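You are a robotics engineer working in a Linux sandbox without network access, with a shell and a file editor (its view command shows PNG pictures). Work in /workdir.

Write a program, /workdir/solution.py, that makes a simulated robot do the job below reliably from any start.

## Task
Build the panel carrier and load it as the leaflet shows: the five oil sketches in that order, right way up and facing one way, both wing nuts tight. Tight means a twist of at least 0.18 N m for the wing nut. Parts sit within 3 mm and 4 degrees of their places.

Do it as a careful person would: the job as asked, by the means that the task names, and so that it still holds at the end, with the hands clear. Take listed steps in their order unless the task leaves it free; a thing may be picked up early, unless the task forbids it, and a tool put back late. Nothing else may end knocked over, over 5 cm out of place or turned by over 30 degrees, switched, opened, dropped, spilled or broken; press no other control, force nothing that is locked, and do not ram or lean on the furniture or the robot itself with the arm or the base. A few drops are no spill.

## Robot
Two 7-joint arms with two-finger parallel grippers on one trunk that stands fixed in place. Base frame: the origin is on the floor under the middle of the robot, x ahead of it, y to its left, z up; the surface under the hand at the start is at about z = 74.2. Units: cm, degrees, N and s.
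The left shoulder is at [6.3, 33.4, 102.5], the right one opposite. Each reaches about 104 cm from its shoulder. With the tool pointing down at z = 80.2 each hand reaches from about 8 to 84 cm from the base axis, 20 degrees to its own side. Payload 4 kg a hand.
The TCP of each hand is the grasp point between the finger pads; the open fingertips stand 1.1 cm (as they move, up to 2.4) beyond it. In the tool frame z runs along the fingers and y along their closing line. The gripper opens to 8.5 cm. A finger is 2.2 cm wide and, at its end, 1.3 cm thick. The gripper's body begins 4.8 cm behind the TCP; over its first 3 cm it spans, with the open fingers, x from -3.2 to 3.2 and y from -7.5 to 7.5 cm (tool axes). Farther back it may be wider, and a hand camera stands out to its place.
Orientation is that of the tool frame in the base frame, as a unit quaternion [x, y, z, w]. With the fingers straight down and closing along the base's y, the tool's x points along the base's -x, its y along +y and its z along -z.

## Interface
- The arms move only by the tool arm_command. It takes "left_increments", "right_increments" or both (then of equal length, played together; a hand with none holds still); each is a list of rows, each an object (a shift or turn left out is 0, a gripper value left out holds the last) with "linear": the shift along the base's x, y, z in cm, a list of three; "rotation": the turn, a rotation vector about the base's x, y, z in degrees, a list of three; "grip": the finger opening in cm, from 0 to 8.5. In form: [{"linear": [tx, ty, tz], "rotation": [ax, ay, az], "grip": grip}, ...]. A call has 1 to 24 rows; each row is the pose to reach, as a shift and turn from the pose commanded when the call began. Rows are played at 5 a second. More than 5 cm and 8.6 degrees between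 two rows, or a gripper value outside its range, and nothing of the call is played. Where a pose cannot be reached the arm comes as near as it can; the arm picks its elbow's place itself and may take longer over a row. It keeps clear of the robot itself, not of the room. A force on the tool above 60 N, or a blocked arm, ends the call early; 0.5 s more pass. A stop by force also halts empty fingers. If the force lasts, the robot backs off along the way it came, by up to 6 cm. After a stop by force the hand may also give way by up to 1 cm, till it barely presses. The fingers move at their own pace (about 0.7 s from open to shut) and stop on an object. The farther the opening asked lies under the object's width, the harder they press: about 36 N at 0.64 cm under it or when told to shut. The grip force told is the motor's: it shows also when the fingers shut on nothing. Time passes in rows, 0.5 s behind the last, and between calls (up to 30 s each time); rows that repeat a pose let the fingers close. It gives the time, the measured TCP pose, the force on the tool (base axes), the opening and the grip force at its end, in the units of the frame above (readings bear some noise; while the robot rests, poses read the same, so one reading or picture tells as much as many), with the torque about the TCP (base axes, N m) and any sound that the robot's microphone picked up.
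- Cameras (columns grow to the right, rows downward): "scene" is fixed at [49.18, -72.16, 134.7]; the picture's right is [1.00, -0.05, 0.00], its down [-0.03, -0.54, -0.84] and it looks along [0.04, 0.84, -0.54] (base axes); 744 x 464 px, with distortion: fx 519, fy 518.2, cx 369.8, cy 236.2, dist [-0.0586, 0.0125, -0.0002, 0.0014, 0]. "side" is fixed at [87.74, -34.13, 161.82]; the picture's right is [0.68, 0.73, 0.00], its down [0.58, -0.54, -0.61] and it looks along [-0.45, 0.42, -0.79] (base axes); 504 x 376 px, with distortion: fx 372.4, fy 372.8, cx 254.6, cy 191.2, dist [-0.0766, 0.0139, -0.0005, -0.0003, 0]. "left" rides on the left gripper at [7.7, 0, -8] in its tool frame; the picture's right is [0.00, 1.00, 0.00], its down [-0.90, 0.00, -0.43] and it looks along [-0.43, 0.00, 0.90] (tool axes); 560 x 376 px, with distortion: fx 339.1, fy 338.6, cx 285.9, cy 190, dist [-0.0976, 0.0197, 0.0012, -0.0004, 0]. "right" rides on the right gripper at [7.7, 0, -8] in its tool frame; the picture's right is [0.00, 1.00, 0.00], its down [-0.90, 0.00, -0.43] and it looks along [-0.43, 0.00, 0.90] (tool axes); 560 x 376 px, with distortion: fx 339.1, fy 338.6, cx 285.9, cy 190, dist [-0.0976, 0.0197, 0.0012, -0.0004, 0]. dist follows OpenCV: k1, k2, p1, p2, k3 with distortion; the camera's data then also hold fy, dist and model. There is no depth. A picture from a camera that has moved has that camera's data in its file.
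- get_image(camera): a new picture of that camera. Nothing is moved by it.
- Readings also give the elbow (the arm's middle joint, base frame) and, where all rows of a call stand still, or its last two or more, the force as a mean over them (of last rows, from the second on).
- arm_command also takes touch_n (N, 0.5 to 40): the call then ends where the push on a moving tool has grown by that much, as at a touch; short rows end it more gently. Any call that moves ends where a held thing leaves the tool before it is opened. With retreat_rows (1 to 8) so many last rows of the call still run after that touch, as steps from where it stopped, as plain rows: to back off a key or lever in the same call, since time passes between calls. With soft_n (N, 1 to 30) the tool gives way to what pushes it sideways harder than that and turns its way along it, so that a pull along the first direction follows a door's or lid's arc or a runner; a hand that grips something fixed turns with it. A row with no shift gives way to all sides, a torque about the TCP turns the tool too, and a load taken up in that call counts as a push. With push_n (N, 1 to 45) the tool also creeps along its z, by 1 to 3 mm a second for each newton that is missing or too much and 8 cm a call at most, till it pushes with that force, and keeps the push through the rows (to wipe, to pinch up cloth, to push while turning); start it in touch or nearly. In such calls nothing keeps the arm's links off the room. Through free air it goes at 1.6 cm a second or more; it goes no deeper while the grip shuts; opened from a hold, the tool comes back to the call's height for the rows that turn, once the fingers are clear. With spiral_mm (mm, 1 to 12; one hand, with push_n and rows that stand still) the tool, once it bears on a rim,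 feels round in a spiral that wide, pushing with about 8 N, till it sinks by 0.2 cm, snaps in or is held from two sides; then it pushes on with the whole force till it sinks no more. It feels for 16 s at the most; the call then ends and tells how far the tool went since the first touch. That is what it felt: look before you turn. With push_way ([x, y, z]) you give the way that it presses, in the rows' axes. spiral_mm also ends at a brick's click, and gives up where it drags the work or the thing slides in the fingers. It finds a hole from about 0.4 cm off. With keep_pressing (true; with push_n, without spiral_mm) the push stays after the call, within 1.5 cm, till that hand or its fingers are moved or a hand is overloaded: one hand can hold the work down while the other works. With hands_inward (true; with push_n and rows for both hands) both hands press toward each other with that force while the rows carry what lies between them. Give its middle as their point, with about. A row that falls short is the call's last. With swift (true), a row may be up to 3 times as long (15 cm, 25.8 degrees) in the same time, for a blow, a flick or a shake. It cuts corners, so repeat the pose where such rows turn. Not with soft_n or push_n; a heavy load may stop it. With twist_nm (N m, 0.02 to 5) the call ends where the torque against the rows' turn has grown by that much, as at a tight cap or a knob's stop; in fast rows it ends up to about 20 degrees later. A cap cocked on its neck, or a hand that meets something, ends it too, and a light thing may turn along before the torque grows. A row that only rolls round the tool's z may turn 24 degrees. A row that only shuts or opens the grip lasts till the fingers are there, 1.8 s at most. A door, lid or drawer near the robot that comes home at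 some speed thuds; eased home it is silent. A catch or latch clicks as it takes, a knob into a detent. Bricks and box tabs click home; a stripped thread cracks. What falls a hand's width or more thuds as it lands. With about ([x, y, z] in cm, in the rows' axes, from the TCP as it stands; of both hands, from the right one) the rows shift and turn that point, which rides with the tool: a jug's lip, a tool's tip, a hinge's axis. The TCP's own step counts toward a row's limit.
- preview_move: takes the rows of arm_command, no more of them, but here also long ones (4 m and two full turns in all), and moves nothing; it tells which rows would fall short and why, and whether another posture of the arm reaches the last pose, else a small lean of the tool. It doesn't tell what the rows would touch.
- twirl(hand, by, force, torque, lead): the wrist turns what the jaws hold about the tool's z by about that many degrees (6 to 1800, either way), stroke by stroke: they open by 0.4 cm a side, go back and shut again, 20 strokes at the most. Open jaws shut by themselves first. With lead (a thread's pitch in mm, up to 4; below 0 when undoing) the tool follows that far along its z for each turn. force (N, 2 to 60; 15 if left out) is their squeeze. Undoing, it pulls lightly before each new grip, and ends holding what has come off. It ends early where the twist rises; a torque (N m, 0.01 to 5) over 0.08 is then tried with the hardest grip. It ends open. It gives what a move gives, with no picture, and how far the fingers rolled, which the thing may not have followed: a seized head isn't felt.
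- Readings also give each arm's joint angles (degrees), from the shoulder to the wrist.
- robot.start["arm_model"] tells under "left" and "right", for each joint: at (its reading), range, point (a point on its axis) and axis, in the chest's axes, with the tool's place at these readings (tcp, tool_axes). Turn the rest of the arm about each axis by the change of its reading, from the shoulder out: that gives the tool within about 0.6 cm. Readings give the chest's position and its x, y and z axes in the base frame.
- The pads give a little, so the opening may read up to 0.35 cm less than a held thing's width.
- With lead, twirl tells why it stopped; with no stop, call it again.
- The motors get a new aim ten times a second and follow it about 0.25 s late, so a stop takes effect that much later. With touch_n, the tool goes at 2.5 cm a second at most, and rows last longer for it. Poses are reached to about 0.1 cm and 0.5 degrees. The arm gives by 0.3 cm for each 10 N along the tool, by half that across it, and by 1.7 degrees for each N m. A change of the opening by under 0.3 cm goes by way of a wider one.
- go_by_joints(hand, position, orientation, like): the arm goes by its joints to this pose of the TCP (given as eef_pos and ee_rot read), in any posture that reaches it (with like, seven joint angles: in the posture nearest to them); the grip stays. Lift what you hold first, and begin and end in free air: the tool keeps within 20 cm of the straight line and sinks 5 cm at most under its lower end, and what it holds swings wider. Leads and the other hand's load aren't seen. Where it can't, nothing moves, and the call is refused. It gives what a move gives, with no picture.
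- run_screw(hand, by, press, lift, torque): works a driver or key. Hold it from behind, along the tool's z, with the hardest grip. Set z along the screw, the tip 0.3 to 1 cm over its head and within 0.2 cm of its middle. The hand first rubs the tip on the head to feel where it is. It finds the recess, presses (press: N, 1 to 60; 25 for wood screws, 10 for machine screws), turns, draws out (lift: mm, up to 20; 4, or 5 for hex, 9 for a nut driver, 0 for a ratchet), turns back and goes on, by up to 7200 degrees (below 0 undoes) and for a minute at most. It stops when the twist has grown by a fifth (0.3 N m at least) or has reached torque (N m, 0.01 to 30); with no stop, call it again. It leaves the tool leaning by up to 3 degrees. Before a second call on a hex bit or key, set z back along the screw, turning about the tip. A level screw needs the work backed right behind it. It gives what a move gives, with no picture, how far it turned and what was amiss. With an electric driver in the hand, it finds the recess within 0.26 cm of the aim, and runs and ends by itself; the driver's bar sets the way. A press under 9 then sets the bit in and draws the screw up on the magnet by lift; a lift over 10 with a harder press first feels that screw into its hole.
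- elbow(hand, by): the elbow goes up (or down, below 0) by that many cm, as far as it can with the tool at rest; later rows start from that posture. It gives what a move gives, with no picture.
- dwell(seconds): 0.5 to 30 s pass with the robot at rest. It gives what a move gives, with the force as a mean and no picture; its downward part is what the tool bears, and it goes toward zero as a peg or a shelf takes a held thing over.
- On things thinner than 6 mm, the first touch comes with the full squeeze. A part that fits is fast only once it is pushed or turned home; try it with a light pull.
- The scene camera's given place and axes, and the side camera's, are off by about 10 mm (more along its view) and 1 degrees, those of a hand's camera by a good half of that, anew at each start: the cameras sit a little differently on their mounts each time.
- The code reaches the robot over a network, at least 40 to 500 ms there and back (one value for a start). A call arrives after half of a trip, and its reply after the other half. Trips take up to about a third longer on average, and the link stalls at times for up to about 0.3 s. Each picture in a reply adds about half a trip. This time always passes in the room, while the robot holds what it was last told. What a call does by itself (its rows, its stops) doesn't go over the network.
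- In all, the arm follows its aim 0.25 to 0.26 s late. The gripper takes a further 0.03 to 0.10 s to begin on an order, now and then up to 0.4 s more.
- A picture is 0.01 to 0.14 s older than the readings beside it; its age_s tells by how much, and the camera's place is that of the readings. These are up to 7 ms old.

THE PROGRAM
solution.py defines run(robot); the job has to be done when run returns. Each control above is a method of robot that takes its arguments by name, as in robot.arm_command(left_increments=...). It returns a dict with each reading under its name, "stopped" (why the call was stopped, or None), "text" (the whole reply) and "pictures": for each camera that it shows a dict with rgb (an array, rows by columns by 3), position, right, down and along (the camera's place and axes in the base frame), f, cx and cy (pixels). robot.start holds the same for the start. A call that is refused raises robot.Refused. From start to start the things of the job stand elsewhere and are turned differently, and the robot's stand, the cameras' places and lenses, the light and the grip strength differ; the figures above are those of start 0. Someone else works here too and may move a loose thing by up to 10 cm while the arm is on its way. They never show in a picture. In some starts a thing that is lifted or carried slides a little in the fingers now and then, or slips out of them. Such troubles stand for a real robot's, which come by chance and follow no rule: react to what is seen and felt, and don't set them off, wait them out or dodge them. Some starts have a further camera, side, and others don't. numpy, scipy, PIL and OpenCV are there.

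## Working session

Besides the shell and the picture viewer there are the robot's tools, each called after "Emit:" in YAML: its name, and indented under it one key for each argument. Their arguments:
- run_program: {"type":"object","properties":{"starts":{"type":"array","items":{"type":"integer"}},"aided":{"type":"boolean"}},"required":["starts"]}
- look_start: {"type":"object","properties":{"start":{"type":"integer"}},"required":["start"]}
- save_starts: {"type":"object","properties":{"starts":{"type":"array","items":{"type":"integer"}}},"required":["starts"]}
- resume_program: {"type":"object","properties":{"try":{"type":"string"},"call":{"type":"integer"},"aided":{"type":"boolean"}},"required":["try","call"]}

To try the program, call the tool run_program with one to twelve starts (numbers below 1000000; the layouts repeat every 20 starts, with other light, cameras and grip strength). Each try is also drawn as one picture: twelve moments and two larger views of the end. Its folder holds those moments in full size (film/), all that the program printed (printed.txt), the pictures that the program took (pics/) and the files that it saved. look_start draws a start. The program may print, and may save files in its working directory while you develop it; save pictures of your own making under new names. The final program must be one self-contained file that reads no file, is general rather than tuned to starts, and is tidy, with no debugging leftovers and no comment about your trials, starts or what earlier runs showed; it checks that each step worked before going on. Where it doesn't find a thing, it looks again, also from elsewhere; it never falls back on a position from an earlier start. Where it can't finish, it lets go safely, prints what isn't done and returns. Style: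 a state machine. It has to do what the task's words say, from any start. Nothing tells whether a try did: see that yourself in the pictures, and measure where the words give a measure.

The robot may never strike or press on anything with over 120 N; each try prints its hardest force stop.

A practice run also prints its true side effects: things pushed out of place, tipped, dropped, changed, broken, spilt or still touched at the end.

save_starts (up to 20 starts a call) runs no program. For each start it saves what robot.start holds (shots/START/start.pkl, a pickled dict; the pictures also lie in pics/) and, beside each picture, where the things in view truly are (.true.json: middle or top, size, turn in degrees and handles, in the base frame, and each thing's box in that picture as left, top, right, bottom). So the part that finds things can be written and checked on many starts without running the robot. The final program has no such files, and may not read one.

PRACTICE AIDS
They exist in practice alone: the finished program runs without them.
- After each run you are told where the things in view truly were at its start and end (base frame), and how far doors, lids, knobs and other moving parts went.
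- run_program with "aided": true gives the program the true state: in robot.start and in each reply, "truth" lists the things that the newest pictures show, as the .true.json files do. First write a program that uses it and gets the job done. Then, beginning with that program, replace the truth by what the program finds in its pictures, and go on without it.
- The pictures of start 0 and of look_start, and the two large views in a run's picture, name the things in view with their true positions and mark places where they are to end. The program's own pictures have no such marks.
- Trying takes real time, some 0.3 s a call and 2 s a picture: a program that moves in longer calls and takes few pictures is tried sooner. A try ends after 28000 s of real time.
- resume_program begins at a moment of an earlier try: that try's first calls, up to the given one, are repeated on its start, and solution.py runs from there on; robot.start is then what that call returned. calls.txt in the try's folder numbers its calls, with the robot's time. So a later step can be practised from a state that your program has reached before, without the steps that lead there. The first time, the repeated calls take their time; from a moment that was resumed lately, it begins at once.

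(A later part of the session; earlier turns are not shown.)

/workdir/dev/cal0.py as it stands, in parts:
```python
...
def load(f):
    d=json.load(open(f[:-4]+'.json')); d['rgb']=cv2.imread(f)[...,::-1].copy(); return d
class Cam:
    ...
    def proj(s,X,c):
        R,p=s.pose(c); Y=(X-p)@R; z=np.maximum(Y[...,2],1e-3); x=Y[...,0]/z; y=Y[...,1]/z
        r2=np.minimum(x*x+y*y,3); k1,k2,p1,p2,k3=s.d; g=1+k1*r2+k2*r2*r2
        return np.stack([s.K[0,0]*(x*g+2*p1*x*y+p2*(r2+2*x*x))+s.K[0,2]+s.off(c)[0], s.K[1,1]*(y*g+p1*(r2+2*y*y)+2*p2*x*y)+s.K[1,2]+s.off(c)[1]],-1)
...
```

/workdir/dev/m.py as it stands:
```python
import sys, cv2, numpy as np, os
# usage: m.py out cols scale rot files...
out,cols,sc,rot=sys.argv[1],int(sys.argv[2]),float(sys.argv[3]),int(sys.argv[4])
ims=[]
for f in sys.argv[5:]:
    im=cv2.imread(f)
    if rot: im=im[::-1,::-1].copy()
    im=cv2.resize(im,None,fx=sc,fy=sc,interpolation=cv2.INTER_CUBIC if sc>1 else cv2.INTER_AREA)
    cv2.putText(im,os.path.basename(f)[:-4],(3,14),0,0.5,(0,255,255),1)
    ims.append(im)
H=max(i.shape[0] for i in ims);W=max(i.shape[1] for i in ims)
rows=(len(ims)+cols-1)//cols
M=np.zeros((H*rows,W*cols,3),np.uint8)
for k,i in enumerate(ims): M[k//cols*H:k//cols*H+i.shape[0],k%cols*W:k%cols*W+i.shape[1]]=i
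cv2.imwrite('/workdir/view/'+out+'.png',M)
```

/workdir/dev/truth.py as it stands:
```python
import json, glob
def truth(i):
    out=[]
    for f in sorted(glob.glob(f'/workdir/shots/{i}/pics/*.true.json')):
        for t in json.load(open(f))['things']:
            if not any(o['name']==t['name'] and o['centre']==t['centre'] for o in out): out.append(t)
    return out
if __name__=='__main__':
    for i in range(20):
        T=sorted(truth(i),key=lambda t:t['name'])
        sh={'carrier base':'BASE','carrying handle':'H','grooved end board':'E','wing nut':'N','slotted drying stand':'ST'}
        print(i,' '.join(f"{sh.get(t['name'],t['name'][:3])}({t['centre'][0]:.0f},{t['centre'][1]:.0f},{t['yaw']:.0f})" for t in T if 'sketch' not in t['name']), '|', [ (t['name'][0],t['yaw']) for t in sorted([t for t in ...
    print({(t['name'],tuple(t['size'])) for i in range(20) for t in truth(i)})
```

View /workdir/view/a.png

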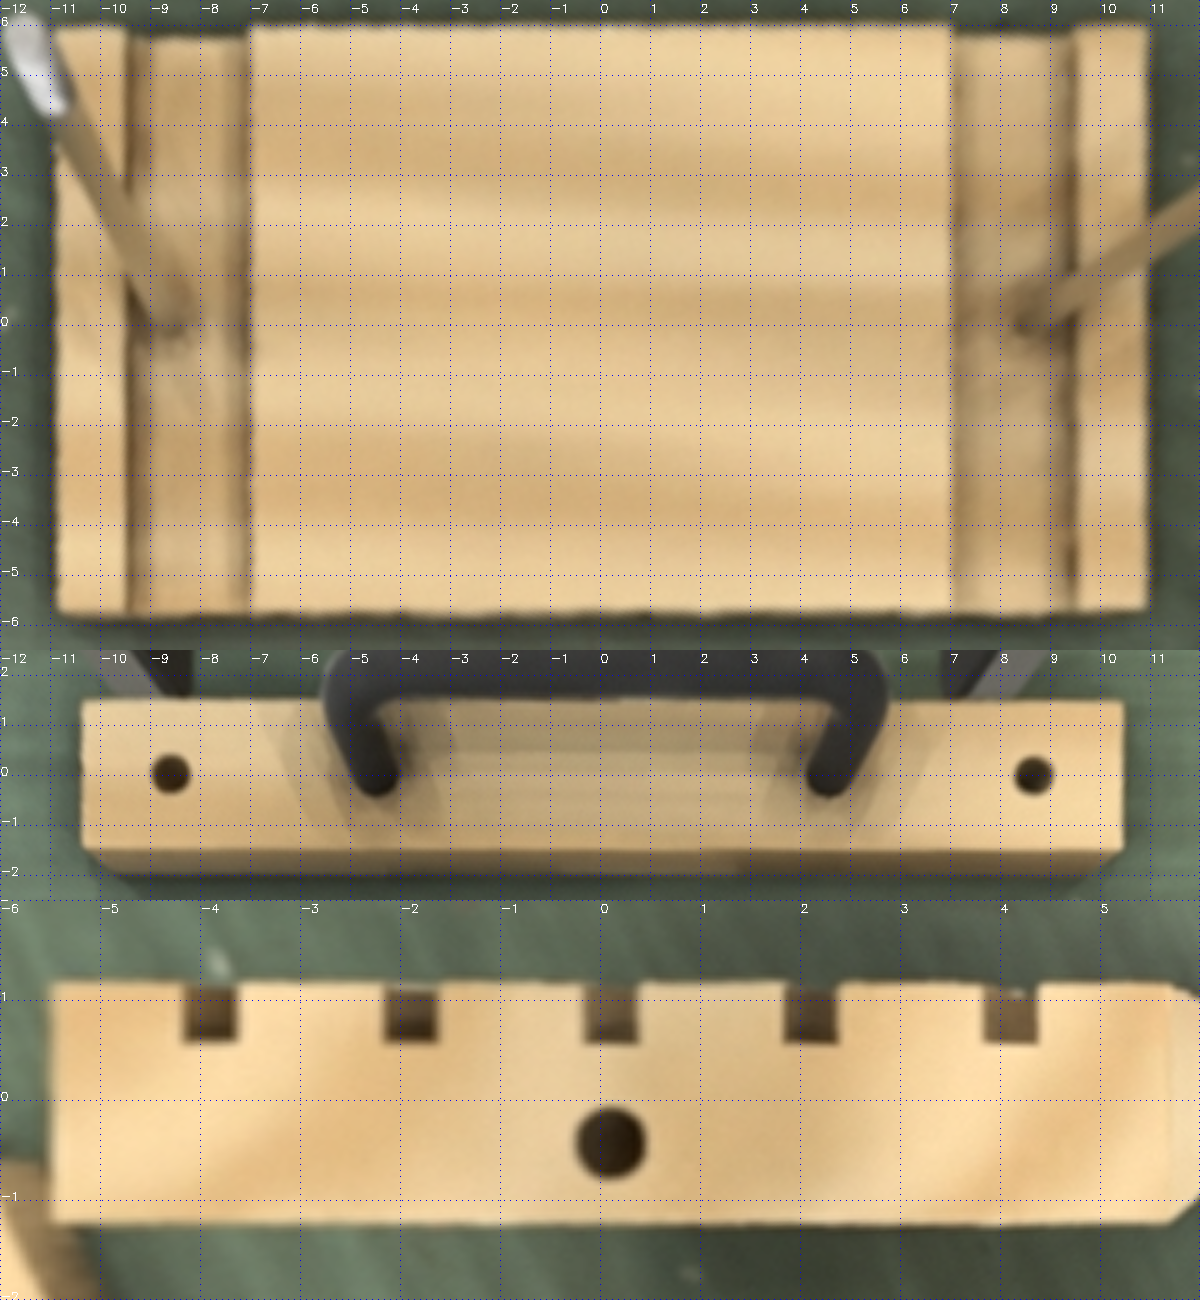

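```bash
cd /workdir; cat > solution.py <<'E'
import numpy as np, os, sys, pickle, time
from scipy.spatial.transform import Rotation as Rot
np.set_printoptions(precision=3,suppress=True,linewidth=200)
def down(yaw, pitch=0):
    return Rot.from_euler('z',yaw,degrees=True)*Rot.from_euler('y',-pitch,degrees=True)*Rot.from_quat([0,1,0,0])
def run(robot):
    st={'r':robot.start}
    cmd={'left':[np.array(robot.start['left_eef_pos']),0.0,0.0],'right':[np.array(robot.start['right_eef_pos']),360.0,0.0]}
    log=[]
    def move(hand,p,yaw,pitch=0,grip=None,settle=3,**kw):
        p0,y0,t0=cmd[hand]
        d=np.array(p)-p0
        n=int(max(1,np.ceil(np.linalg.norm(d)/3),np.ceil(np.hypot(yaw-y0,pitch-t0)/8)))
        if n>20:
            move(hand,p0+d/2,(yaw+y0)/2,(pitch+t0)/2,grip,0); return move(hand,p,yaw,pitch,grip,settle)
        R0=down(y0,t0)
        rows=[{'linear':list(map(float,d*k/n)),'rotation':list(map(float,np.degrees((down(y0+(yaw-y0)*k/n,t0+(pitch-t0)*k/n)*R0.inv()).as_rotvec())))} for k in range(1,n+1)]
        rows+=[dict(rows[-1]) for _ in range(settle)]
        if grip is not None:
            for x in rows: x['grip']=grip
        r=robot.arm_command(**{hand+'_increments':rows},**kw); st['r']=r
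        cmd[hand]=[np.array(p,float),yaw,pitch]
        print('moved',hand,n,np.round(p,2),yaw,pitch,r[hand+'_eef_pos'],r[hand+'_width'],r[hand+'_ft_force'],r['stopped'],r['t'],r[hand+'_joint angles'],[l for l in r['text'].split('\n') if not l.startswith(('t:','left_','right_','chest'))])
        return r
    def pic(c):
        r=robot.get_image(camera=c); log.append((c,r['pictures'][c],st['r'])); return r
    def look(hand,target,yaw,pitch,dist,grip=None):
        R=down(yaw,pitch); along=R.apply([-0.52,0,0.854]); cam=np.array(target)-dist*along
        move(hand,cam-R.apply([7.63,0,-7.95]),yaw,pitch,grip); pic(hand)
    move('right',[40,-45,112],270)
    B=[45.4,-1.4,78]
    look('left',B,30,-20,36); look('left',B,26,20,30); look('left',B,116,20,32); look('left',B,116,-25,30); look('left',B,206,15,32); look('left',B,296,-25,34)
    move('left',[55,16,104],180)
    N=[62.2,14,75.3]
    look('left',N,129,-25,18); look('left',N,129,0,16,4); look('left',N,39,30,15,3.0); look('left',N,39,45,15,2.0)
    move('left',[55,20,104],39,0,8.5)
    H=[52.5,31.5,76.7]
    look('left',H,90,-20,25); move('left',[55,30,104],180); look('left',H,180,30,20); move('left',[55,30,104],180); 
    look('left',[36,31,84],180,10,24);look('left',[36,31,84],154,-20,20)
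    move('left',[45,45,112],180)
    S=[50.2,-24.5,82]
    look('right',S,261,-20,30); look('right',S,171,10,34); look('right',S,81,10,30); look('right',S,81,-25,40);
    look('right',[45,-10,74],180,-25,50); look('right',[45,-10,74],300,0,45)
    move('right',[50,-45,100],180,0,0); pic('right')
    move('right',[50,-45,78],180,0,0)
    r=move('right',[50,-45,75],180,0,0,settle=0,touch_n=3); print(r['text'])
    r=robot.dwell(seconds=1); print(r['text']); pic('right')
    r=robot.arm_command(right_increments=[{'linear':[0,0,3]}]*3); print(r['text'])
    pickle.dump(log,open('log.pkl','wb'))
E
```

```text
(no output)
```

Emit:
run_program:
  starts: [1]

```text
start 1: the program ran to its end; ended at 117 s after 53 calls; force stops 0; side effects: none; picture: runs/004_start1/film.png
truly, at the start (base frame, cm): carrier base middle [45.4, -1.4, 81.3], turned -64.0 degrees; grooved end board middle [36.0, 27.0, 79.6], turned 64.0 degrees; grooved end board middle [36.7, 36.2, 79.6], turned -109.0 degrees; purple oil sketch middle [44.6, -23.6, 79.8], turned -99.0 degrees; blue oil sketch middle [55.7, -25.4, 79.8], turned -99.0 degrees; green oil sketch middle [39.1, -22.8, 79.8], turned -99.0 degrees; yellow oil sketch middle [61.2, -26.2, 79.8], turned -99.0 degrees; red oil sketch middle [50.2, -24.5, 79.8], turned -99.0 degrees; carrying handle middle [52.5, 31.5, 76.7], turned -90.0 degrees; wing nut middle [62.2, 14.0, 75.3], turned -51.0 degrees; wing nut middle [61.5, -13.1, 75.3], turned -37.0 degrees; slotted drying stand middle [50.2, -24.5, 75.4], turned -99.0 degrees; leaflet middle [81.7, 0.9, 87.5], turned -79.0 degrees
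truly, at the end (base frame, cm): carrier base middle [44.4, -1.4, 81.3], turned -58.0 degrees; grooved end board middle [36.0, 27.0, 79.6], turned 64.0 degrees; grooved end board middle [36.7, 36.2, 79.6], turned -109.0 degrees; purple oil sketch middle [44.6, -23.6, 79.8], turned -99.0 degrees; blue oil sketch middle [55.7, -25.4, 79.8], turned -99.0 degrees; green oil sketch middle [39.1, -22.8, 79.8], turned -99.0 degrees; yellow oil sketch middle [61.2, -26.2, 79.8], turned -99.0 degrees; red oil sketch middle [50.2, -24.5, 79.8], turned -99.0 degrees; carrying handle middle [52.5, 31.5, 76.7], turned -90.0 degrees; wing nut middle [62.2, 14.0, 75.3], turned -51.0 degrees; wing nut middle [61.5, -13.1, 75.3], turned -37.0 degrees; slotted drying stand middle [50.2, -24.5, 75.4], turned -99.0 degrees

left_eef_pos: [40.53, 46.8, 111.62]
left_ee_rot: [0.983, -0.171, 0.003, -0.063]
left_ft_force: [0.9, 0.3, -0.3]
left_wrist_torque: [0.02, -0.04, -0.01]
left_width: 8.53
left_grasp_force: 0.1
left_joint angles: [-75.4, 29.0, -93.8, 87.1, 36.1, 94.8, 3.9]
left_elbow: [9.74, 52.57, 139.29]
right_eef_pos: [50.04, -45.17, 76.58]
right_ee_rot: [1.0, 0.0, 0.0, -0.001]
right_ft_force: [0.6, 0.5, 1.0]
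right_wrist_torque: [-0.03, 0.04, 0.01]
right_width: 0.01
right_grasp_force: 27.5
right_joint angles: [-11.2, 42.1, 6.7, 104.3, -8.1, 34.0, 22.9]
right_elbow: [33.54, -39.12, 133.47]
right joints allow a turn about the tool's z of: [250.0, -210.0]
chest position: [0.01, 0.01, 102.47]
chest axes: [[1.0, 0.0, 0.0], [0.0, 1.0, 0.0], [0.0, 0.0, 1.0]]
stopped in row 1 (right hand): the force on the tool changed by as much as was asked; the commanded pose now lies on the row's line, as far along as the tool got
t: 114.8
left_eef_pos: [40.53, 46.8, 111.62]
left_ee_rot: [0.983, -0.171, 0.003, -0.063]
left_ft_force: [-0.5, -0.2, 0.4]
left_mean force: [-0.12, 0.15, -0.14]
left_wrist_torque: [0.04, 0.0, 0.05]
left_width: 8.53
left_grasp_force: 0.0
left_joint angles: [-75.4, 29.0, -93.8, 87.1, 36.1, 94.8, 3.9]
left_elbow: [9.74, 52.57, 139.29]
right_eef_pos: [50.03, -45.16, 76.58]
right_ee_rot: [1.0, 0.0, 0.0, -0.001]
right_ft_force: [-0.3, 0.1, 0.4]
right_mean force: [-0.16, 0.18, -0.03]
right_wrist_torque: [0.02, 0.01, 0.01]
right_width: 0.01
right_grasp_force: 27.4
right_joint angles: [-11.2, 42.1, 6.7, 104.4, -8.1, 34.0, 22.9]
right_elbow: [33.46, -38.9, 133.87]
chest position: [0.01, 0.01, 102.47]
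chest axes: [[1.0, 0.0, 0.0], [0.0, 1.0, 0.0], [0.0, 0.0, 1.0]]
t: 116.8
left_eef_pos: [40.53, 46.8, 111.62]
left_ee_rot: [0.983, -0.171, 0.003, -0.063]
left_ft_force: [0.2, -0.4, 0.1]
left_mean force: [-0.02, 0.14, -0.17]
left_wrist_torque: [-0.05, 0.0, -0.03]
left_width: 8.53
left_grasp_force: 0.1
left_joint angles: [-75.4, 29.0, -93.8, 87.1, 36.1, 94.8, 3.9]
left_elbow: [9.74, 52.57, 139.29]
right_eef_pos: [49.92, -44.97, 79.66]
right_ee_rot: [1.0, 0.0, 0.0, -0.001]
right_ft_force: [0.0, 0.2, 0.4]
right_mean force: [-0.24, 0.1, 0.66]
right_wrist_torque: [0.02, -0.01, -0.03]
right_width: 0.01
right_grasp_force: 27.9
right_joint angles: [-10.6, 38.5, 7.3, 103.8, -7.4, 38.2, 22.2]
right_elbow: [31.53, -38.66, 135.09]
right joints allow a turn about the tool's z of: [250.0, -220.0]
chest position: [0.01, 0.01, 102.47]
chest axes: [[1.0, 0.0, 0.0], [0.0, 1.0, 0.0], [0.0, 0.0, 1.0]]
```

```bash
cd /workdir; grep ^moved runs/004_start1/printed.txt | cut -c1-330; python3 dev/m.py a 4 0.75 0 $(ls runs/004_start1/pics/*_left.png runs/004_start1/pics/*_right.png| grep -v 000_)
```

```text
moved right 12 [ 40 -45 112] 270 0 [40.05, -45.01, 111.99] 8.5 [0.4, -0.3, -0.4] None 3.7 [-42.8, 7.9, -27.2, 85.3, 3.6, 87.7, 105.6] ["right joints allow a turn about the tool's z of: [280.0, -70.0]"]
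moved left 9 [ 43.13  -2.71 103.21] 30 -20 [43.1, -2.6, 103.27] 8.53 [0.1, 1.2, 0.0] None 7.0 [18.2, 38.3, -30.8, 62.7, -0.7, 88.5, 106.0] ["left joints allow a turn about the tool's z of: [110.0, -310.0]"]
moved left 6 [33.24 -7.33 91.88] 26 20 [33.3, -7.33, 91.96] 8.53 [-0.3, 0.3, -0.2] None 10.2 [56.6, 33.2, -18.2, 91.1, 33.2, 64.4, 65.4] ["left joints allow a turn about the tool's z of: [130.0, -270.0]"]
moved left 12 [ 52.02 -14.97  93.13] 116 20 [47.65, -13.15, 92.77] 8.53 [-0.3, -1.0, 0.1] None 14.3 [53.2, 72.0, 5.0, 6.0, 7.0, 118.4, 36.5] ['left hand out of reach, approached as far as the arm can: row 10 (row 10: joint 6 at its end (1 is at the shoulder); short by 1.4 cm and 6.0 degrees)', "left joints allow a turn about the
moved left 6 [45.29 -1.18 97.38] 116 -25 [40.88, 0.78, 97.07] 8.53 [-1.3, -0.6, 0.9] None 18.4 [42.7, 11.5, 3.0, 115.9, -10.0, 26.0, 50.4] ["left joints allow a turn about the tool's z of: [200.0, -280.0]"]
moved left 13 [57.73  4.61 94.39] 206 15 [53.31, 6.26, 94.11] 8.53 [-0.3, 0.6, 0.0] None 23.1 [36.5, 48.5, 25.5, 56.0, -22.5, 93.9, -20.0] ["left joints allow a turn about the tool's z of: [220.0, -170.0]"]
moved left 13 [ 45.31  -1.22 101.36] 296 -25 [40.92, 0.63, 101.13] 8.53 [-0.3, -0.3, 0.8] None 27.7 [62.3, 51.5, 51.5, 50.2, -26.3, 116.4, -120.2] ["left joints allow a turn about the tool's z of: [330.0, -50.0]"]
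moved left 15 [ 55  16 104] 180 0 [50.59, 17.87, 103.57] 8.53 [0.2, -0.7, 0.8] None 32.7 [42.8, 25.3, 30.8, 79.1, -5.5, 79.3, 6.3] ["left joints allow a turn about the tool's z of: [190.0, -230.0]"]
moved left 8 [61.21 15.22 82.76] 129 -25 [56.73, 17.04, 82.59] 8.53 [-0.5, 0.3, 0.9] None 35.8 [-0.8, 36.0, -16.8, 114.3, -11.0, 5.8, 69.1] ["left joints allow a turn about the tool's z of: [190.0, -310.0]"]
moved left 4 [62.63 13.46 81.01] 129 0 [58.19, 15.4, 80.67] 3.98 [-0.4, 0.7, 0.3] None 38.6 [27.8, 44.2, 10.1, 88.9, -2.2, 42.5, 51.8] ["left joints allow a turn about the tool's z of: [170.0, -270.0]"]
moved left 12 [60.2  12.38 79.42] 39 30 [55.7, 14.2, 79.15] 2.99 [0.5, -0.2, -0.2] None 43.0 [45.3, 43.0, 15.5, 108.5, 46.2, 20.2, 85.1] ["left joints allow a turn about the tool's z of: [110.0, -360.0]"]
moved left 2 [59.44 11.76 78.62] 39 45 [55.01, 13.59, 78.26] 2.02 [0.4, -0.8, -0.9] None 45.4 [70.9, 55.3, 39.9, 112.2, 51.3, 13.8, 65.6] ["left joints allow a turn about the tool's z of: [130.0, -360.0]"]
moved left 10 [ 55  20 104] 39 0 [50.61, 21.78, 103.67] 8.53 [-0.1, 0.9, -0.2] None 49.4 [1.8, 18.6, -11.4, 86.6, -2.2, 70.2, 149.2] ["left joints allow a turn about the tool's z of: [30.0, -360.0]"]
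moved left 7 [52.5  31.04 91.13] 90 -20 [48.16, 32.93, 90.88] 8.53 [0.7, 0.3, 0.0] None 52.2 [-18.3, 23.8, -2.6, 109.4, -28.7, 49.2, 143.9] ["left joints allow a turn about the tool's z of: [120.0, -350.0]"]
moved left 12 [ 55  30 104] 180 0 [50.47, 31.74, 103.69] 8.53 [-0.2, 1.1, 0.1] None 56.8 [37.4, 22.0, 44.8, 86.9, -8.3, 75.1, 26.8] ["left joints allow a turn about the tool's z of: [160.0, -250.0]"]
moved left 8 [59.46 31.5  83.22] 180 30 [54.99, 33.32, 82.95] 8.53 [0.1, -0.7, 0.3] None 59.8 [17.1, 61.1, 33.9, 60.1, -18.1, 93.0, 34.0] ["left joints allow a turn about the tool's z of: [180.0, -230.0]"]
moved left 8 [ 55  30 104] 180 0 [50.48, 31.83, 103.7] 8.53 [0.2, -0.4, 0.1] None 63.5 [36.1, 21.8, 43.5, 86.8, -8.3, 75.2, 26.9] ["left joints allow a turn about the tool's z of: [160.0, -250.0]"]
moved left 5 [42.95 31.   95.51] 180 10 [38.35, 32.82, 95.12] 8.53 [0.0, 0.6, 0.0] None 66.0 [40.4, 17.9, 44.0, 109.9, -5.1, 65.2, 26.0] ["left joints allow a turn about the tool's z of: [160.0, -270.0]"]
moved left 5 [35.53 31.23 93.53] 154 -20 [31.11, 33.1, 93.25] 8.53 [0.3, 0.2, -0.9] None 73.2 [-94.6, 34.2, -121.2, 144.8, 55.3, 44.9, -19.1] ["left joints allow a turn about the tool's z of: [190.0, -170.0]"]
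moved left 9 [ 45  45 112] 180 0 [40.53, 46.8, 111.62] 8.53 [-0.3, 0.4, 0.1] None 77.0 [-75.4, 29.0, -93.8, 87.0, 36.2, 94.9, 3.8] ["left joints allow a turn about the tool's z of: [190.0, -200.0]"]
moved right 9 [ 50.43 -23.07 101.33] 261 -20 [50.36, -23.03, 101.39] 8.5 [0.4, 0.1, 0.4] None 80.3 [-25.1, 22.6, -34.5, 92.3, -7.4, 63.4, 77.4] ["right joints allow a turn about the tool's z of: [270.0, -160.0]"]
moved right 12 [ 63.59 -26.62 101.02] 171 10 [63.6, -26.59, 101.1] 8.5 [0.4, 0.7, -0.1] None 84.7 [3.6, 49.2, -4.3, 38.0, 0.7, 102.5, -15.9] ["right joints allow a turn about the tool's z of: [170.0, -200.0]"]
moved right 12 [ 48.49 -35.28  98.02] 81 10 [48.55, -35.32, 98.03] 8.5 [0.2, 0.1, 0.3] None 89.1 [-0.9, 19.6, 13.0, 96.3, -15.5, 66.2, -79.2] ["right joints allow a turn about the tool's z of: [140.0, -330.0]"]
moved right 6 [ 50.07 -25.35 111.32] 81 -25 [50.07, -25.25, 111.49] 8.5 [-0.4, -0.6, -0.6] None 92.3 [32.0, 27.1, 14.4, 64.1, 15.8, 101.1, -115.9] ["right joints allow a turn about the tool's z of: [110.0, -310.0]"]
moved right 13 [ 46.96 -10.   113.26] 180 -25 [46.98, -10.02, 113.27] 8.5 [0.5, 0.4, -0.6] None 97.0 [35.1, 6.9, -5.1, 88.5, 18.2, 66.2, -44.8] ["right joints allow a turn about the tool's z of: [130.0, -220.0]"]
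moved right 16 [ 37.12   3.66 104.48] 300 0 [37.02, 3.59, 104.51] 8.5 [-0.4, 0.0, -0.6] None 102.1 [34.1, 25.9, -25.0, 75.8, 10.8, 80.4, 61.1] ["right joints allow a turn about the tool's z of: [260.0, -150.0]"]
moved right 17 [ 50 -45 100] 180 0 [49.93, -45.01, 99.85] 0.01 [-0.1, 1.2, -0.5] None 107.6 [-8.3, 22.2, 10.4, 87.8, -4.2, 70.4, 19.3] ["right joints allow a turn about the tool's z of: [250.0, -220.0]"]
moved right 8 [ 50 -45  78] 180 0 [50.01, -45.13, 77.94] 0.01 [0.8, 0.7, -0.6] None 111.2 [-10.9, 40.5, 7.0, 104.1, -7.9, 35.9, 22.7] ["right joints allow a turn about the tool's z of: [250.0, -210.0]"]
moved right 1 [ 50 -45  75] 180 0 [50.04, -45.17, 76.58] 0.01 [0.6, 0.5, 1.0] stopped in row 1 (right hand): the force on the tool changed by as much as was asked; the commanded pose now lies on the row's line, as far along as the tool got 113.0 [-11.2, 42.1, 6.7, 104.3, -8.1, 34.0, 22.9] ["right joints allow a turn about the to
```

View /workdir/view/a.png

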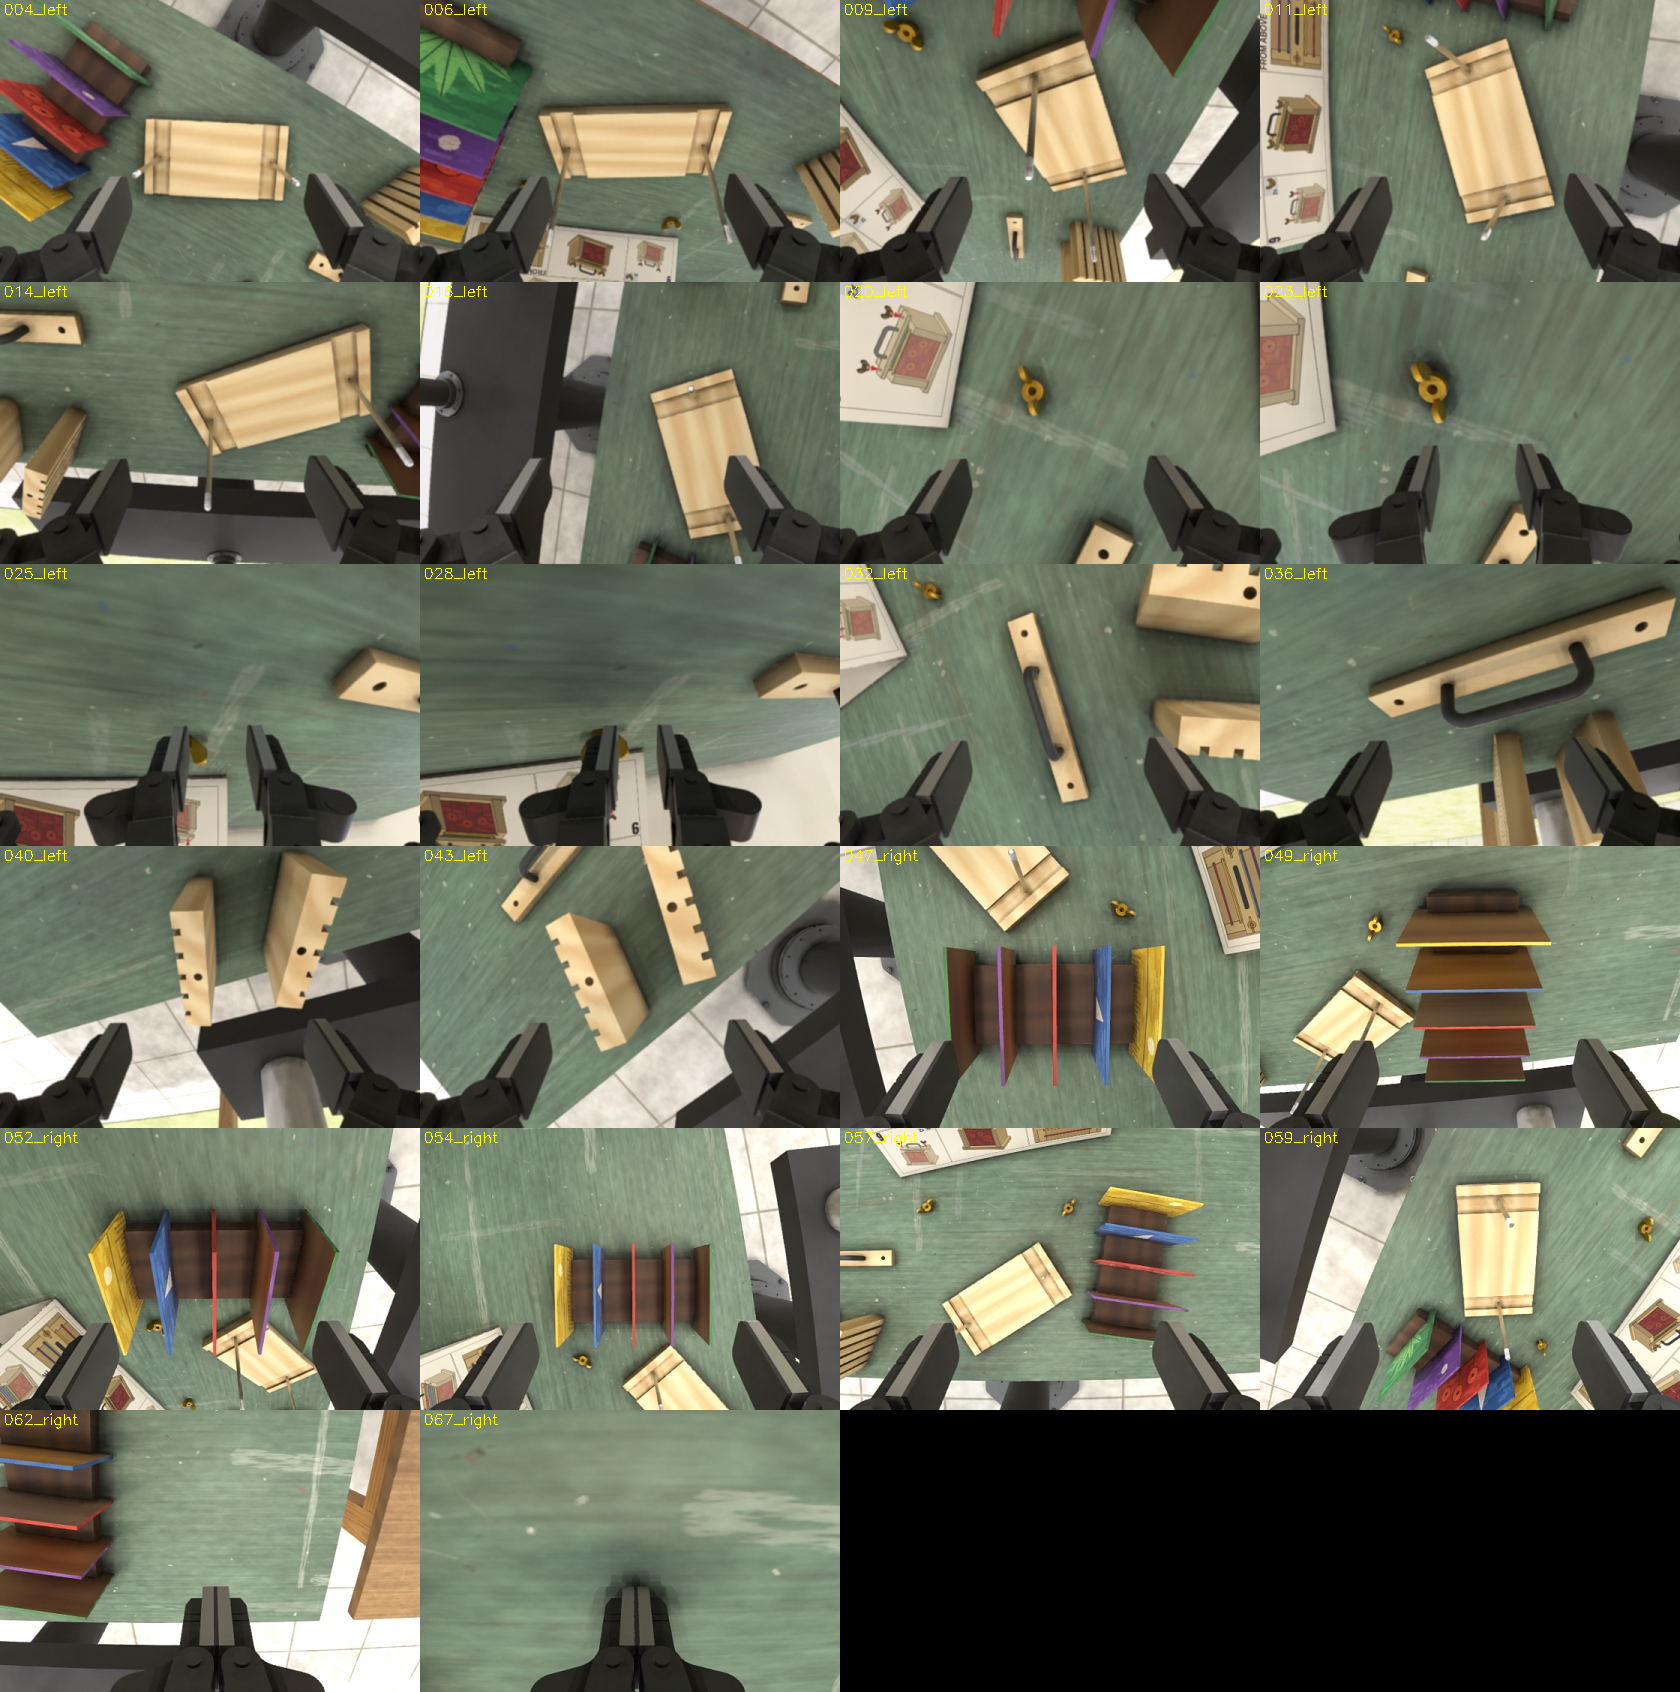

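```bash
cd /workdir; cat > dev/reach.py <<'E'
import sys; sys.path.insert(0,'dev')
from truth import truth
import numpy as np
sh={'L':np.array([6,33,102.5]),'R':np.array([6,-33,102.5])}
def d(h,xy,z): return np.linalg.norm(np.r_[xy,z+31]-sh[h])
for i in range(20):
    T=truth(i); b=[t for t in T if t['name']=='carrier base'][0]; a=np.radians(b['yaw']); c=np.array(b['centre'][:2])
    rods=[c+s*8.62*np.array([np.cos(a),np.sin(a)]) for s in (1,-1)]
    f=lambda xy,z:f"{d('L',xy,z):.0f}/{d('R',xy,z):.0f}"
    g=lambda n,z:' '.join(f(t['centre'][:2],z) for t in T if n in t['name'])
    print(f"{i:2d} rods",f(rods[0],99.5),f(rods[1],99.5),'mid',f(c,99),'| boards',g('end board',99),'| handle',g('handle',94),'| nuts',g('nut',92),'| yel',g('yellow',99))
E
python3 dev/reach.py
```

```text
 0 rods 59/77 45/68 mid 51/72 | boards 44/78 50/89 | handle 62/89 | nuts 66/72 62/64 | yel 79/65
 1 rods 67/57 53/60 mid 59/58 | boards 41/72 41/81 | handle 52/83 | nuts 63/76 75/62 | yel 85/62
 2 rods 67/55 57/44 mid 61/49 | boards 47/53 41/61 | handle 48/77 | nuts 57/69 64/66 | yel 82/55
 3 rods 49/56 64/56 mid 56/55 | boards 53/73 42/69 | handle 49/83 | nuts 70/63 69/53 | yel 85/57
 4 rods 51/55 63/67 mid 56/60 | boards 50/74 52/88 | handle 62/90 | nuts 58/75 73/63 | yel 87/63
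 5 rods 59/53 45/58 mid 52/54 | boards 38/69 50/75 | handle 60/82 | nuts 61/66 64/63 | yel 85/65
 6 rods 68/39 55/48 mid 61/42 | boards 45/59 44/69 | handle 65/70 | nuts 64/52 74/53 | yel 85/52
 7 rods 60/63 60/48 mid 59/55 | boards 49/69 40/77 | handle 54/81 | nuts 63/74 68/72 | yel 83/56
 8 rods 72/53 61/60 mid 66/56 | boards 52/64 48/76 | handle 62/71 | nuts 70/70 74/63 | yel 88/64
 9 rods 66/53 55/61 mid 60/56 | boards 55/78 45/79 | handle 67/82 | nuts 62/67 68/66 | yel 89/64
10 rods 79/57 63/50 mid 71/53 | boards 57/58 52/68 | handle 61/83 | nuts 66/66 82/62 | yel 98/64
11 rods 75/59 61/60 mid 68/58 | boards 58/75 50/75 | handle 49/81 | nuts 75/77 74/69 | yel 93/67
12 rods 51/43 58/53 mid 54/47 | boards 43/57 35/68 | handle 47/65 | nuts 56/61 62/38 | yel 86/57
13 rods 46/51 54/62 mid 49/56 | boards 46/68 40/85 | handle 47/85 | nuts 60/61 65/65 | yel 79/57
14 rods 47/55 58/45 mid 52/49 | boards 39/58 49/65 | handle 53/72 | nuts 53/57 61/59 | yel 78/49
15 rods 57/62 67/53 mid 61/57 | boards 51/64 57/77 | handle 69/80 | nuts 85/66 79/57 | yel 101/71
16 rods 67/64 52/63 mid 59/63 | boards 48/71 59/81 | handle 53/90 | nuts 71/71 76/68 | yel 84/63
17 rods 73/62 59/64 mid 66/62 | boards 54/73 53/80 | handle 66/88 | nuts 71/80 81/74 | yel 97/76
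18 rods 59/60 51/70 mid 54/65 | boards 48/78 51/85 | handle 63/89 | nuts 64/69 73/72 | yel 81/67
19 rods 71/58 61/45 mid 66/51 | boards 50/68 49/78 | handle 54/58 | nuts 69/69 78/58 | yel 94/60
```

```bash
mkdir -p /workdir/src; cd /workdir; cat > src/a_geometry.py <<'E'
import itertools
import math

import cv2
import numpy as np
from scipy import fft
from scipy.optimize import least_squares
from scipy.spatial import ConvexHull, cKDTree
from scipy.spatial.transform import Rotation

UP = np.array([0.0, 0.0, 1.0])


# ---------------------------------------------------------------- poses (4 x 4, cm, degrees)

def pose(position=(0, 0, 0), turn=(0, 0, 0)):
    """The pose with this position and this rotation vector."""
    matrix = np.eye(4)
    matrix[:3, :3] = Rotation.from_rotvec(np.array(turn, float), degrees=True).as_matrix()
    matrix[:3, 3] = position
    return matrix


def upright(position, yaw):
    return pose(position, (0, 0, yaw))


def inverse(matrix):
    return np.linalg.inv(matrix)


def apply(matrix, points):
    return np.asarray(points, float) @ matrix[:3, :3].T + matrix[:3, 3]


def turn_of(matrix):
    return Rotation.from_matrix(matrix[:3, :3]).as_rotvec(degrees=True)


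def yaw_of(matrix):
    return math.degrees(math.atan2(matrix[1, 0], matrix[0, 0]))


def tilt_of(matrix):
    return math.degrees(math.acos(min(1.0, max(-1.0, matrix[2, 2]))))


def wrap(angle, period=360.0):
    return (angle + period / 2) % period - period / 2


def unit(vectors):
    vectors = np.asarray(vectors, float)
    return vectors / (np.linalg.norm(vectors, axis=-1, keepdims=True) + 1e-12)


def distance(a, b):
    """The level distance between two poses."""
    return float(np.linalg.norm(a[:2, 3] - b[:2, 3]))


def from_axes(position, axes):
    left, _, right = np.linalg.svd(np.array(axes, float).T)
    matrix = pose(position)
    matrix[:3, :3] = left @ right
    return matrix


# ---------------------------------------------------------------- shapes

def box(x, y, z):
    return np.array(list(itertools.product(x, y, z)), float)


def ring(centre, u, v, count=20):
    angles = np.linspace(0, 2 * np.pi, count, endpoint=False)[:, None]
    return np.array(centre, float) + np.cos(angles) * u + np.sin(angles) * v


def cylinder(start, end, radius, end_radius=None):
    axis = unit(np.subtract(end, start))
    u = unit(np.cross(axis, (0.0, 1.0, 0.0) if abs(axis[1]) < 0.9 else UP))
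    v = np.cross(axis, u)
    end_radius = end_radius or radius
    return np.vstack([ring(start, radius * u, radius * v), ring(end, end_radius * u, end_radius * v)])


class Shape:
    """A union of convex solids, with sample points on its edges and round the holes in its top."""

    def __init__(self, solids, holes=(), spacing=0.25):
        self.solids = solids
        hulls = [ConvexHull(solid) for solid in solids]
        self.planes = [np.unique(np.round(hull.equations, 6), axis=0) for hull in hulls]
        corners = np.vstack(solids)
        self.low, self.high = corners.min(0), corners.max(0)
        edges = [edge for hull in hulls for edge in self._edges(hull)]
        for centre, radius in holes:
            rim = ring(centre, (radius, 0, 0), (0, radius, 0))
            edges += [(a, b, UP, UP) for a, b in zip(rim, np.roll(rim, 1, 0))]
        samples = []
        for a, b, first, second in edges:
            count = max(1, round(np.linalg.norm(b - a) / spacing))
            samples += [(a + (b - a) * (k + 0.5) / count, unit(b - a), first, second) for k in range(count)]
        points, tangents, first, second = np.array(samples).transpose(1, 0, 2)
        cosine = (first * second).sum(1)
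        sharp = (cosine < 0.8) | (cosine > 0.9999)
        across = 0.02 * unit(first - second) * sharp[:, None]
        outside = points + 0.004 * (first + second)
        keep = ~(self.contains(outside + across) | self.contains(outside - across))
        self.points, self.tangents, self.sharp = points[keep], tangents[keep], sharp[keep]
        self.normals = np.stack([first[keep], second[keep]])

    @staticmethod
    def _edges(hull):
        for i, neighbours in enumerate(hull.neighbors):
            for j in neighbours[neighbours > i]:
                first, second = hull.equations[i, :3], hull.equations[j, :3]
                if first @ second < 0.9999:
                    a, b = hull.points[np.intersect1d(hull.simplices[i], hull.simplices[j])]
                    yield a, b, first, second

    def clearance(self, points):
        """About how far each point lies outside the shape."""
        return np.min([(points @ p[:, :3].T + p[:, 3]).max(1) for p in self.planes], axis=0)

    def contains(self, points):
        return self.clearance(points) < 0

    def hides(self, points, eye, grow=-0.01):
        """Which points lie behind the shape, seen from the eye."""
        hidden = np.zeros(len(points), bool)
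        for planes in self.planes:
            at_point = points @ planes[:, :3].T + planes[:, 3] - grow
            at_eye = planes[:, :3] @ eye + planes[:, 3] - grow
            slope = at_eye - at_point
            crossing = -at_point / np.where(np.abs(slope) < 1e-9, 1e-9, slope)
            enter = np.where(slope < 0, crossing, 0).max(1)
            leave = np.where(slope >= 0, crossing, 1).min(1)
            hidden |= np.maximum(enter, 0) < np.minimum(leave, 1)
        return hidden

    def outline(self, eye):
        """Which edge samples show as edges from the eye."""
        facing = ((eye - self.points) * self.normals).sum(2) > 0
        shown = np.where(self.sharp, facing.any(0), facing[0] != facing[1])
        shown[shown] = ~self.hides(self.points[shown], eye)
        return np.flatnonzero(shown)
E
cat > dev/dims.py <<'E'
import sys, json, glob
sys.path[:0]=['/workdir/src','/workdir/dev']
from a_geometry import *
import cal0
np.set_printoptions(precision=3,suppress=True,linewidth=200)
def base(h1=1.3,h2=1.9,a=7.0,b=9.5,L=10.8,W=5.8,rx=8.62,rr=0.3,rt=14.1):
    y=(-W,W)
    return Shape([box((-L,L),y,(0,h1)),box((-a,a),y,(h1,h2)),box((b,L),y,(h1,h2)),box((-L,-b),y,(h1,h2))]+[cylinder((s*rx,0,h1),(s*rx,0,rt),rr) for s in (1,-1)])
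def board(W=5.6,T=1.2,H=10.9,gw=0.28,gd=0.6,p=2.0,hy=-0.4,hr=0.36):
    e=[-W]+[k*p+s*gw for k in range(-2,3) for s in (-1,1)]+[W]
    return Shape([box((-W,W),(-T,T-gd),(0,H))]+[box(e[k:k+2],(T-gd,T),(0,H)) for k in range(0,12,2)],[((0,hy,H),hr)],0.15)
def handle(L=10.4,W=1.5,H=1.1,hx=8.62,hr=0.37,gx=4.55,gz=4.6,gr=0.5):
    return Shape([box((-L,L),(-W,W),(0,H)),cylinder((-gx+1,0,gz),(gx-1,0,gz),gr)]+[cylinder((s*gx,0,H),(s*gx,0,gz-1),gr) for s in (1,-1)]+[np.vstack([cylinder((s*gx,0,gz-1.01),(s*gx,0,gz-1),gr),cylinder((s*(gx-1),0,gz),(s*(gx-1.01),0,gz),gr)]) for s in (1,-1)],[((s*hx,0,H),hr) for s in (1,-1)])
def panel(L=7.5,T=0.2,H=10): return Shape([box((-L,L),(-T,T),(0,H))])
def nut(r0=0.85,r1=0.75,h=1.1,wx=1.2,wz=1.55,a=0.62,b=0.8,ang=30,t=0.17,hr=0.3):
    s_,c_=np.sin(np.radians(ang)),np.cos(np.radians(ang))
    return Shape([cylinder((0,0,0),(0,0,h),r0,r1)]+[np.vstack([ring((s*wx,y,wz),a*np.array([s*c_,0,-s_]),b*np.array([s*s_,0,c_])) for y in (-t,t)]) for s in (1,-1)],[((0,0,h),hr)],0.08)
class V(cal0.Cam):
    def __init__(s,f,c):
        super().__init__(cal0.load(f)); s.c=c; s.f=f; s.im=cv2.GaussianBlur(s.rgb.astype(np.float32),(0,0),0.6)
        s.dark=cv2.dilate(cv2.morphologyEx(((s.rgb.max(2)<110)&(np.ptp(s.rgb,axis=2)<14)).astype(np.uint8),cv2.MORPH_OPEN,np.ones((9,9))),np.ones((9,9)))
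        s.dark[:200]=0
    def P(s,X): return s.proj(X,s.c)
def measure(v,sh,T,R):
    eye=apply(inverse(T),v.pose(v.c)[1]); I=sh.outline(eye)
    X=apply(T,sh.points[I]); uv=v.P(X); t=unit(v.P(X+0.01*sh.tangents[I]@T[:3,:3].T)-uv); n=np.c_[-t[:,1],t[:,0]]
    ok=(uv[:,0]>6)&(uv[:,0]<553)&(uv[:,1]>6)&(uv[:,1]<369)
    ok[ok]=v.dark[uv[ok,1].astype(int),uv[ok,0].astype(int)]==0
    pr=cKDTree(uv).query_pairs(4.0,output_type='ndarray')
    if len(pr):
        i,j=pr.T; d=np.abs(((uv[i]-uv[j])*n[i]).sum(1)); bad=(d>0.8)&(d<3.2)&(np.abs((t[i]*t[j]).sum(1))>0.9)
        ok[i[bad]]=False; ok[j[bad]]=False
    I,uv,t,n=I[ok],uv[ok],t[ok],n[ok]
    if not len(I): return I,uv,n,np.zeros(0)
    s=np.arange(-R-1,R+1.01,0.5)
    pf=sum(cv2.remap(v.im,(uv[:,None]+s[None,:,None]*n[:,None]+k*t[:,None]).astype(np.float32),None,cv2.INTER_CUBIC) for k in (-1,0,1))/3
    g=np.linalg.norm(pf[:,2:]-pf[:,:-2],axis=2); s=s[1:-1]
    k=g[:,1:-1].argmax(1)+1; a=np.arange(len(g)); l,m,r=g[a,k-1],g[a,k],g[a,k+1]
    good=(m>=l)&(m>=r)&(m>10)
    off=s[k]+0.5*0.5*(l-r)/np.minimum(l+r-2*m,-1e-6)
    return I[good],(uv+off[:,None]*n)[good],n[good],np.minimum(m[good]/40,1)
def fitdims(make,free,sets,name,Rs=(5,3,2,2,1.5,1.5)):
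    import inspect
    d={k:p.default for k,p in inspect.signature(make).parameters.items()}
    x=np.r_[[d[k] for k in free],np.concatenate([s[0] for s in sets])]; nf=len(free)
    mk=lambda x:make(**dict(zip(free,x[:nf])))
    PO=lambda x,k:upright((x[nf+4*k],x[nf+4*k+1],sets[k][0][2]),x[nf+4*k+3])
    for it,R in enumerate(Rs):
        sh=mk(x); M=[(k,v,measure(v,sh,PO(x,k),R)) for k,s in enumerate(sets) for v in s[1]]
        M=[m for m in M if len(m[2][0])]
        def res(x,s2):
            out=[]
            for k,v,(I,uv,n,w) in M:
                P=sh.points[I]
                if s2 is not sh:
                    dd,j=cKDTree(np.c_[s2.points,s2.normals.sum(0)*0.2]).query(np.c_[P,sh.normals.sum(0)[I]*0.2]); D=s2.points[j]-P; tt=sh.tangents[I]; P=P+D-tt*(D*tt).sum(1)[:,None]
                out.append(((v.P(apply(PO(x,k),P))-uv)*n).sum(1))
            return np.concatenate(out)
        r=res(x,sh); w=np.concatenate([m[2][3] for m in M]); J=[]
        for k in range(len(x)):
            y=x.copy(); y[k]+=0.005; J.append((res(y,mk(y) if k<nf else sh)-r)/0.005 if (k>=nf or it>0) else 0*r)
        J=np.array(J).T; dx=np.zeros(len(x))
        for _ in range(10):
            ww=w/(1+((r+J@dx)/(0.25*R))**2); dx=-np.linalg.solve(J.T@(J*ww[:,None])+np.eye(len(x))*3,J.T@(ww*r))
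        x=x+dx
    print(name,{k:round(float(a),3) for k,a in zip(free,x)},x[nf:],'med',np.median(np.abs(r)))
    ims=[]; sh=mk(x)
    for k,v,(I,uv,n,w) in M:
        T=PO(x,k); p=v.P(apply(T,sh.points[sh.outline(apply(inverse(T),v.pose(v.c)[1]))])); c=(np.clip(p,0,[560,376]).max(0)+np.clip(p,0,[560,376]).min(0))/2; s=480/(np.ptp(np.clip(p,0,[560,376]),axis=0).max()+20)
        im=cv2.warpAffine(v.rgb,np.array([[s,0,250-s*c[0]],[0,s,250-s*c[1]]]),(500,500),flags=cv2.INTER_CUBIC)
        for q in (p-c)*s+250: cv2.circle(im,tuple(np.round(q).astype(int).tolist()),1,(0,0,255),-1)
        ims.append(im)
    ims+= [ims[0]*0]*(-len(ims)%3)
    cv2.imwrite(f'/workdir/view/{name}.png',np.vstack([np.hstack(ims[k:k+3]) for k in range(0,len(ims),3)])[...,::-1])
    return x
E
python3 dev/cal0.py $(ls runs/004_start1/pics/*_left.png | head -8) runs/004_start1/pics/032_left.png 2>&1| grep med;  python3 dev/cal0.py $(ls runs/004_start1/pics/*_right.png | head -8) 2>&1 | grep med
```

```text
20 632 [-0.167  0.821 -0.597 -0.175  0.211  0.977 74.156] med 0.026181877111916663 5.6268885135650635
5 920 [-0.163  0.806 -0.601 -0.207  0.2    0.97  74.157] med 0.02503072752051061 5.254543781280518
3 913 [-0.161  0.805 -0.601 -0.208  0.197  0.968 74.157] med 0.02501734044113979 4.029454946517944
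20 702 [-0.059  0.05   0.841 -0.563  0.319  0.316 74.171] med 0.021643069440347773 4.821175813674927
5 693 [-0.052  0.052  0.844 -0.56   0.312  0.326 74.172] med 0.019920957078831236 4.184058904647827
3 706 [-0.05   0.055  0.845 -0.557  0.309  0.327 74.173] med 0.019892744767152415 3.46875
```

```bash
cd /workdir; cat > dev/dims1.py <<'E'
from dims import *
cl=np.array([-0.175,0.83,-0.625,-0.185,0.21,0.96]); cr=np.array([-0.05,0.055,0.845,-0.557,0.309,0.327])
def vs(run,*names): return [V(glob.glob(f'/workdir/runs/{run}_start1/pics/{n:03d}_*.png')[0], cl if 'left' in glob.glob(f'/workdir/runs/{run}_start1/pics/{n:03d}_*.png')[0] else cr) for n in names]
Z=74.2
w=sys.argv[1]
if w=='base': fitdims(base,['h1','h2','a','b','L','W','rx','rr','rt'],[([45.4,-1.4,Z,-64],vs('002',27,30,22)+vs('004',4,6,9))],'base')
if w=='base2':
    for n in (11,14,16,59):
        for p in ([45.4,-1.4,Z,-64],[44.4,-1.4,Z,-58]): fitdims(base,[],[(p,vs('004',n))],'x',(3,2))
if w=='board': fitdims(board,['W','T','H','gw','gd','p','hy','hr'],[([36,27,Z,154],vs('002',32,34)+vs('004',40,43)),([36.7,36.2,Z,-19],vs('002',34)+vs('004',40))],'board')
if w=='handle': fitdims(handle,['L','W','H','hx','hr','gx','gz','gr'],[([52.5,31.5,Z,-90],vs('002',37,39,32)+vs('004',32,36))],'handle')
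if w=='nut': fitdims(nut,['r0','r1','h','wx','wz','a','b','t','hr'],[([61.5,-13.1,Z,-37],vs('002',18,22)+vs('004',47,9)),([62.2,14,Z,-51],vs('004',20,23))],'nut',(3,3,2,2,2,2,1.5,1.5))
E
cd dev; for w in base base2 board handle nut; do python3 dims1.py $w; done
```

```text
base {'h1': 1.217, 'h2': 1.722, 'a': 6.934, 'b': 9.472, 'L': 10.787, 'W': 5.803, 'rx': 8.603, 'rr': 0.284, 'rt': 13.966} [ 45.442  -1.342  74.2   -63.932] med 0.24521775543305868
x {} [ 45.445  -1.365  74.2   -63.856] med 0.4781188890242847
x {} [ 44.47   -1.574  74.2   -58.501] med 0.6932878270490581
x {} [ 45.448  -1.259  74.2   -63.942] med 0.6988868191701973
x {} [ 44.477  -1.538  74.2   -57.946] med 0.891903292367835
x {} [ 45.455  -1.364  74.2   -63.931] med 0.2112070918040631
x {} [ 44.673  -1.471  74.2   -58.893] med 0.6742417513587085
x {} [ 45.048  -1.18   74.2   -62.07 ] med 0.7179372012421897
x {} [ 44.386  -1.344  74.2   -57.988] med 0.32213877884352937
board {'W': 5.596, 'T': 1.197, 'H': 10.843, 'gw': 0.277, 'gd': 0.596, 'p': 2.006, 'hy': -0.398, 'hr': 0.353} [ 35.941  27.066  74.2   153.937  36.655  36.225  74.2   -18.943] med 0.21250677853594147
handle {'L': 10.39, 'W': 1.486, 'H': 1.1, 'hx': 8.611, 'hr': 0.364, 'gx': 4.497, 'gz': 4.32, 'gr': 0.452} [ 52.508  31.482  74.2   -90.183] med 0.24576827138340493
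nut {'r0': 0.852, 'r1': 0.859, 'h': 1.023, 'wx': 1.241, 'wz': 1.496, 'a': 0.556, 'b': 0.75, 't': 0.196, 'hr': 0.317} [ 61.514 -13.028  74.2   -36.936  62.177  14.017  74.2   -50.776] med 0.311774045226037
```

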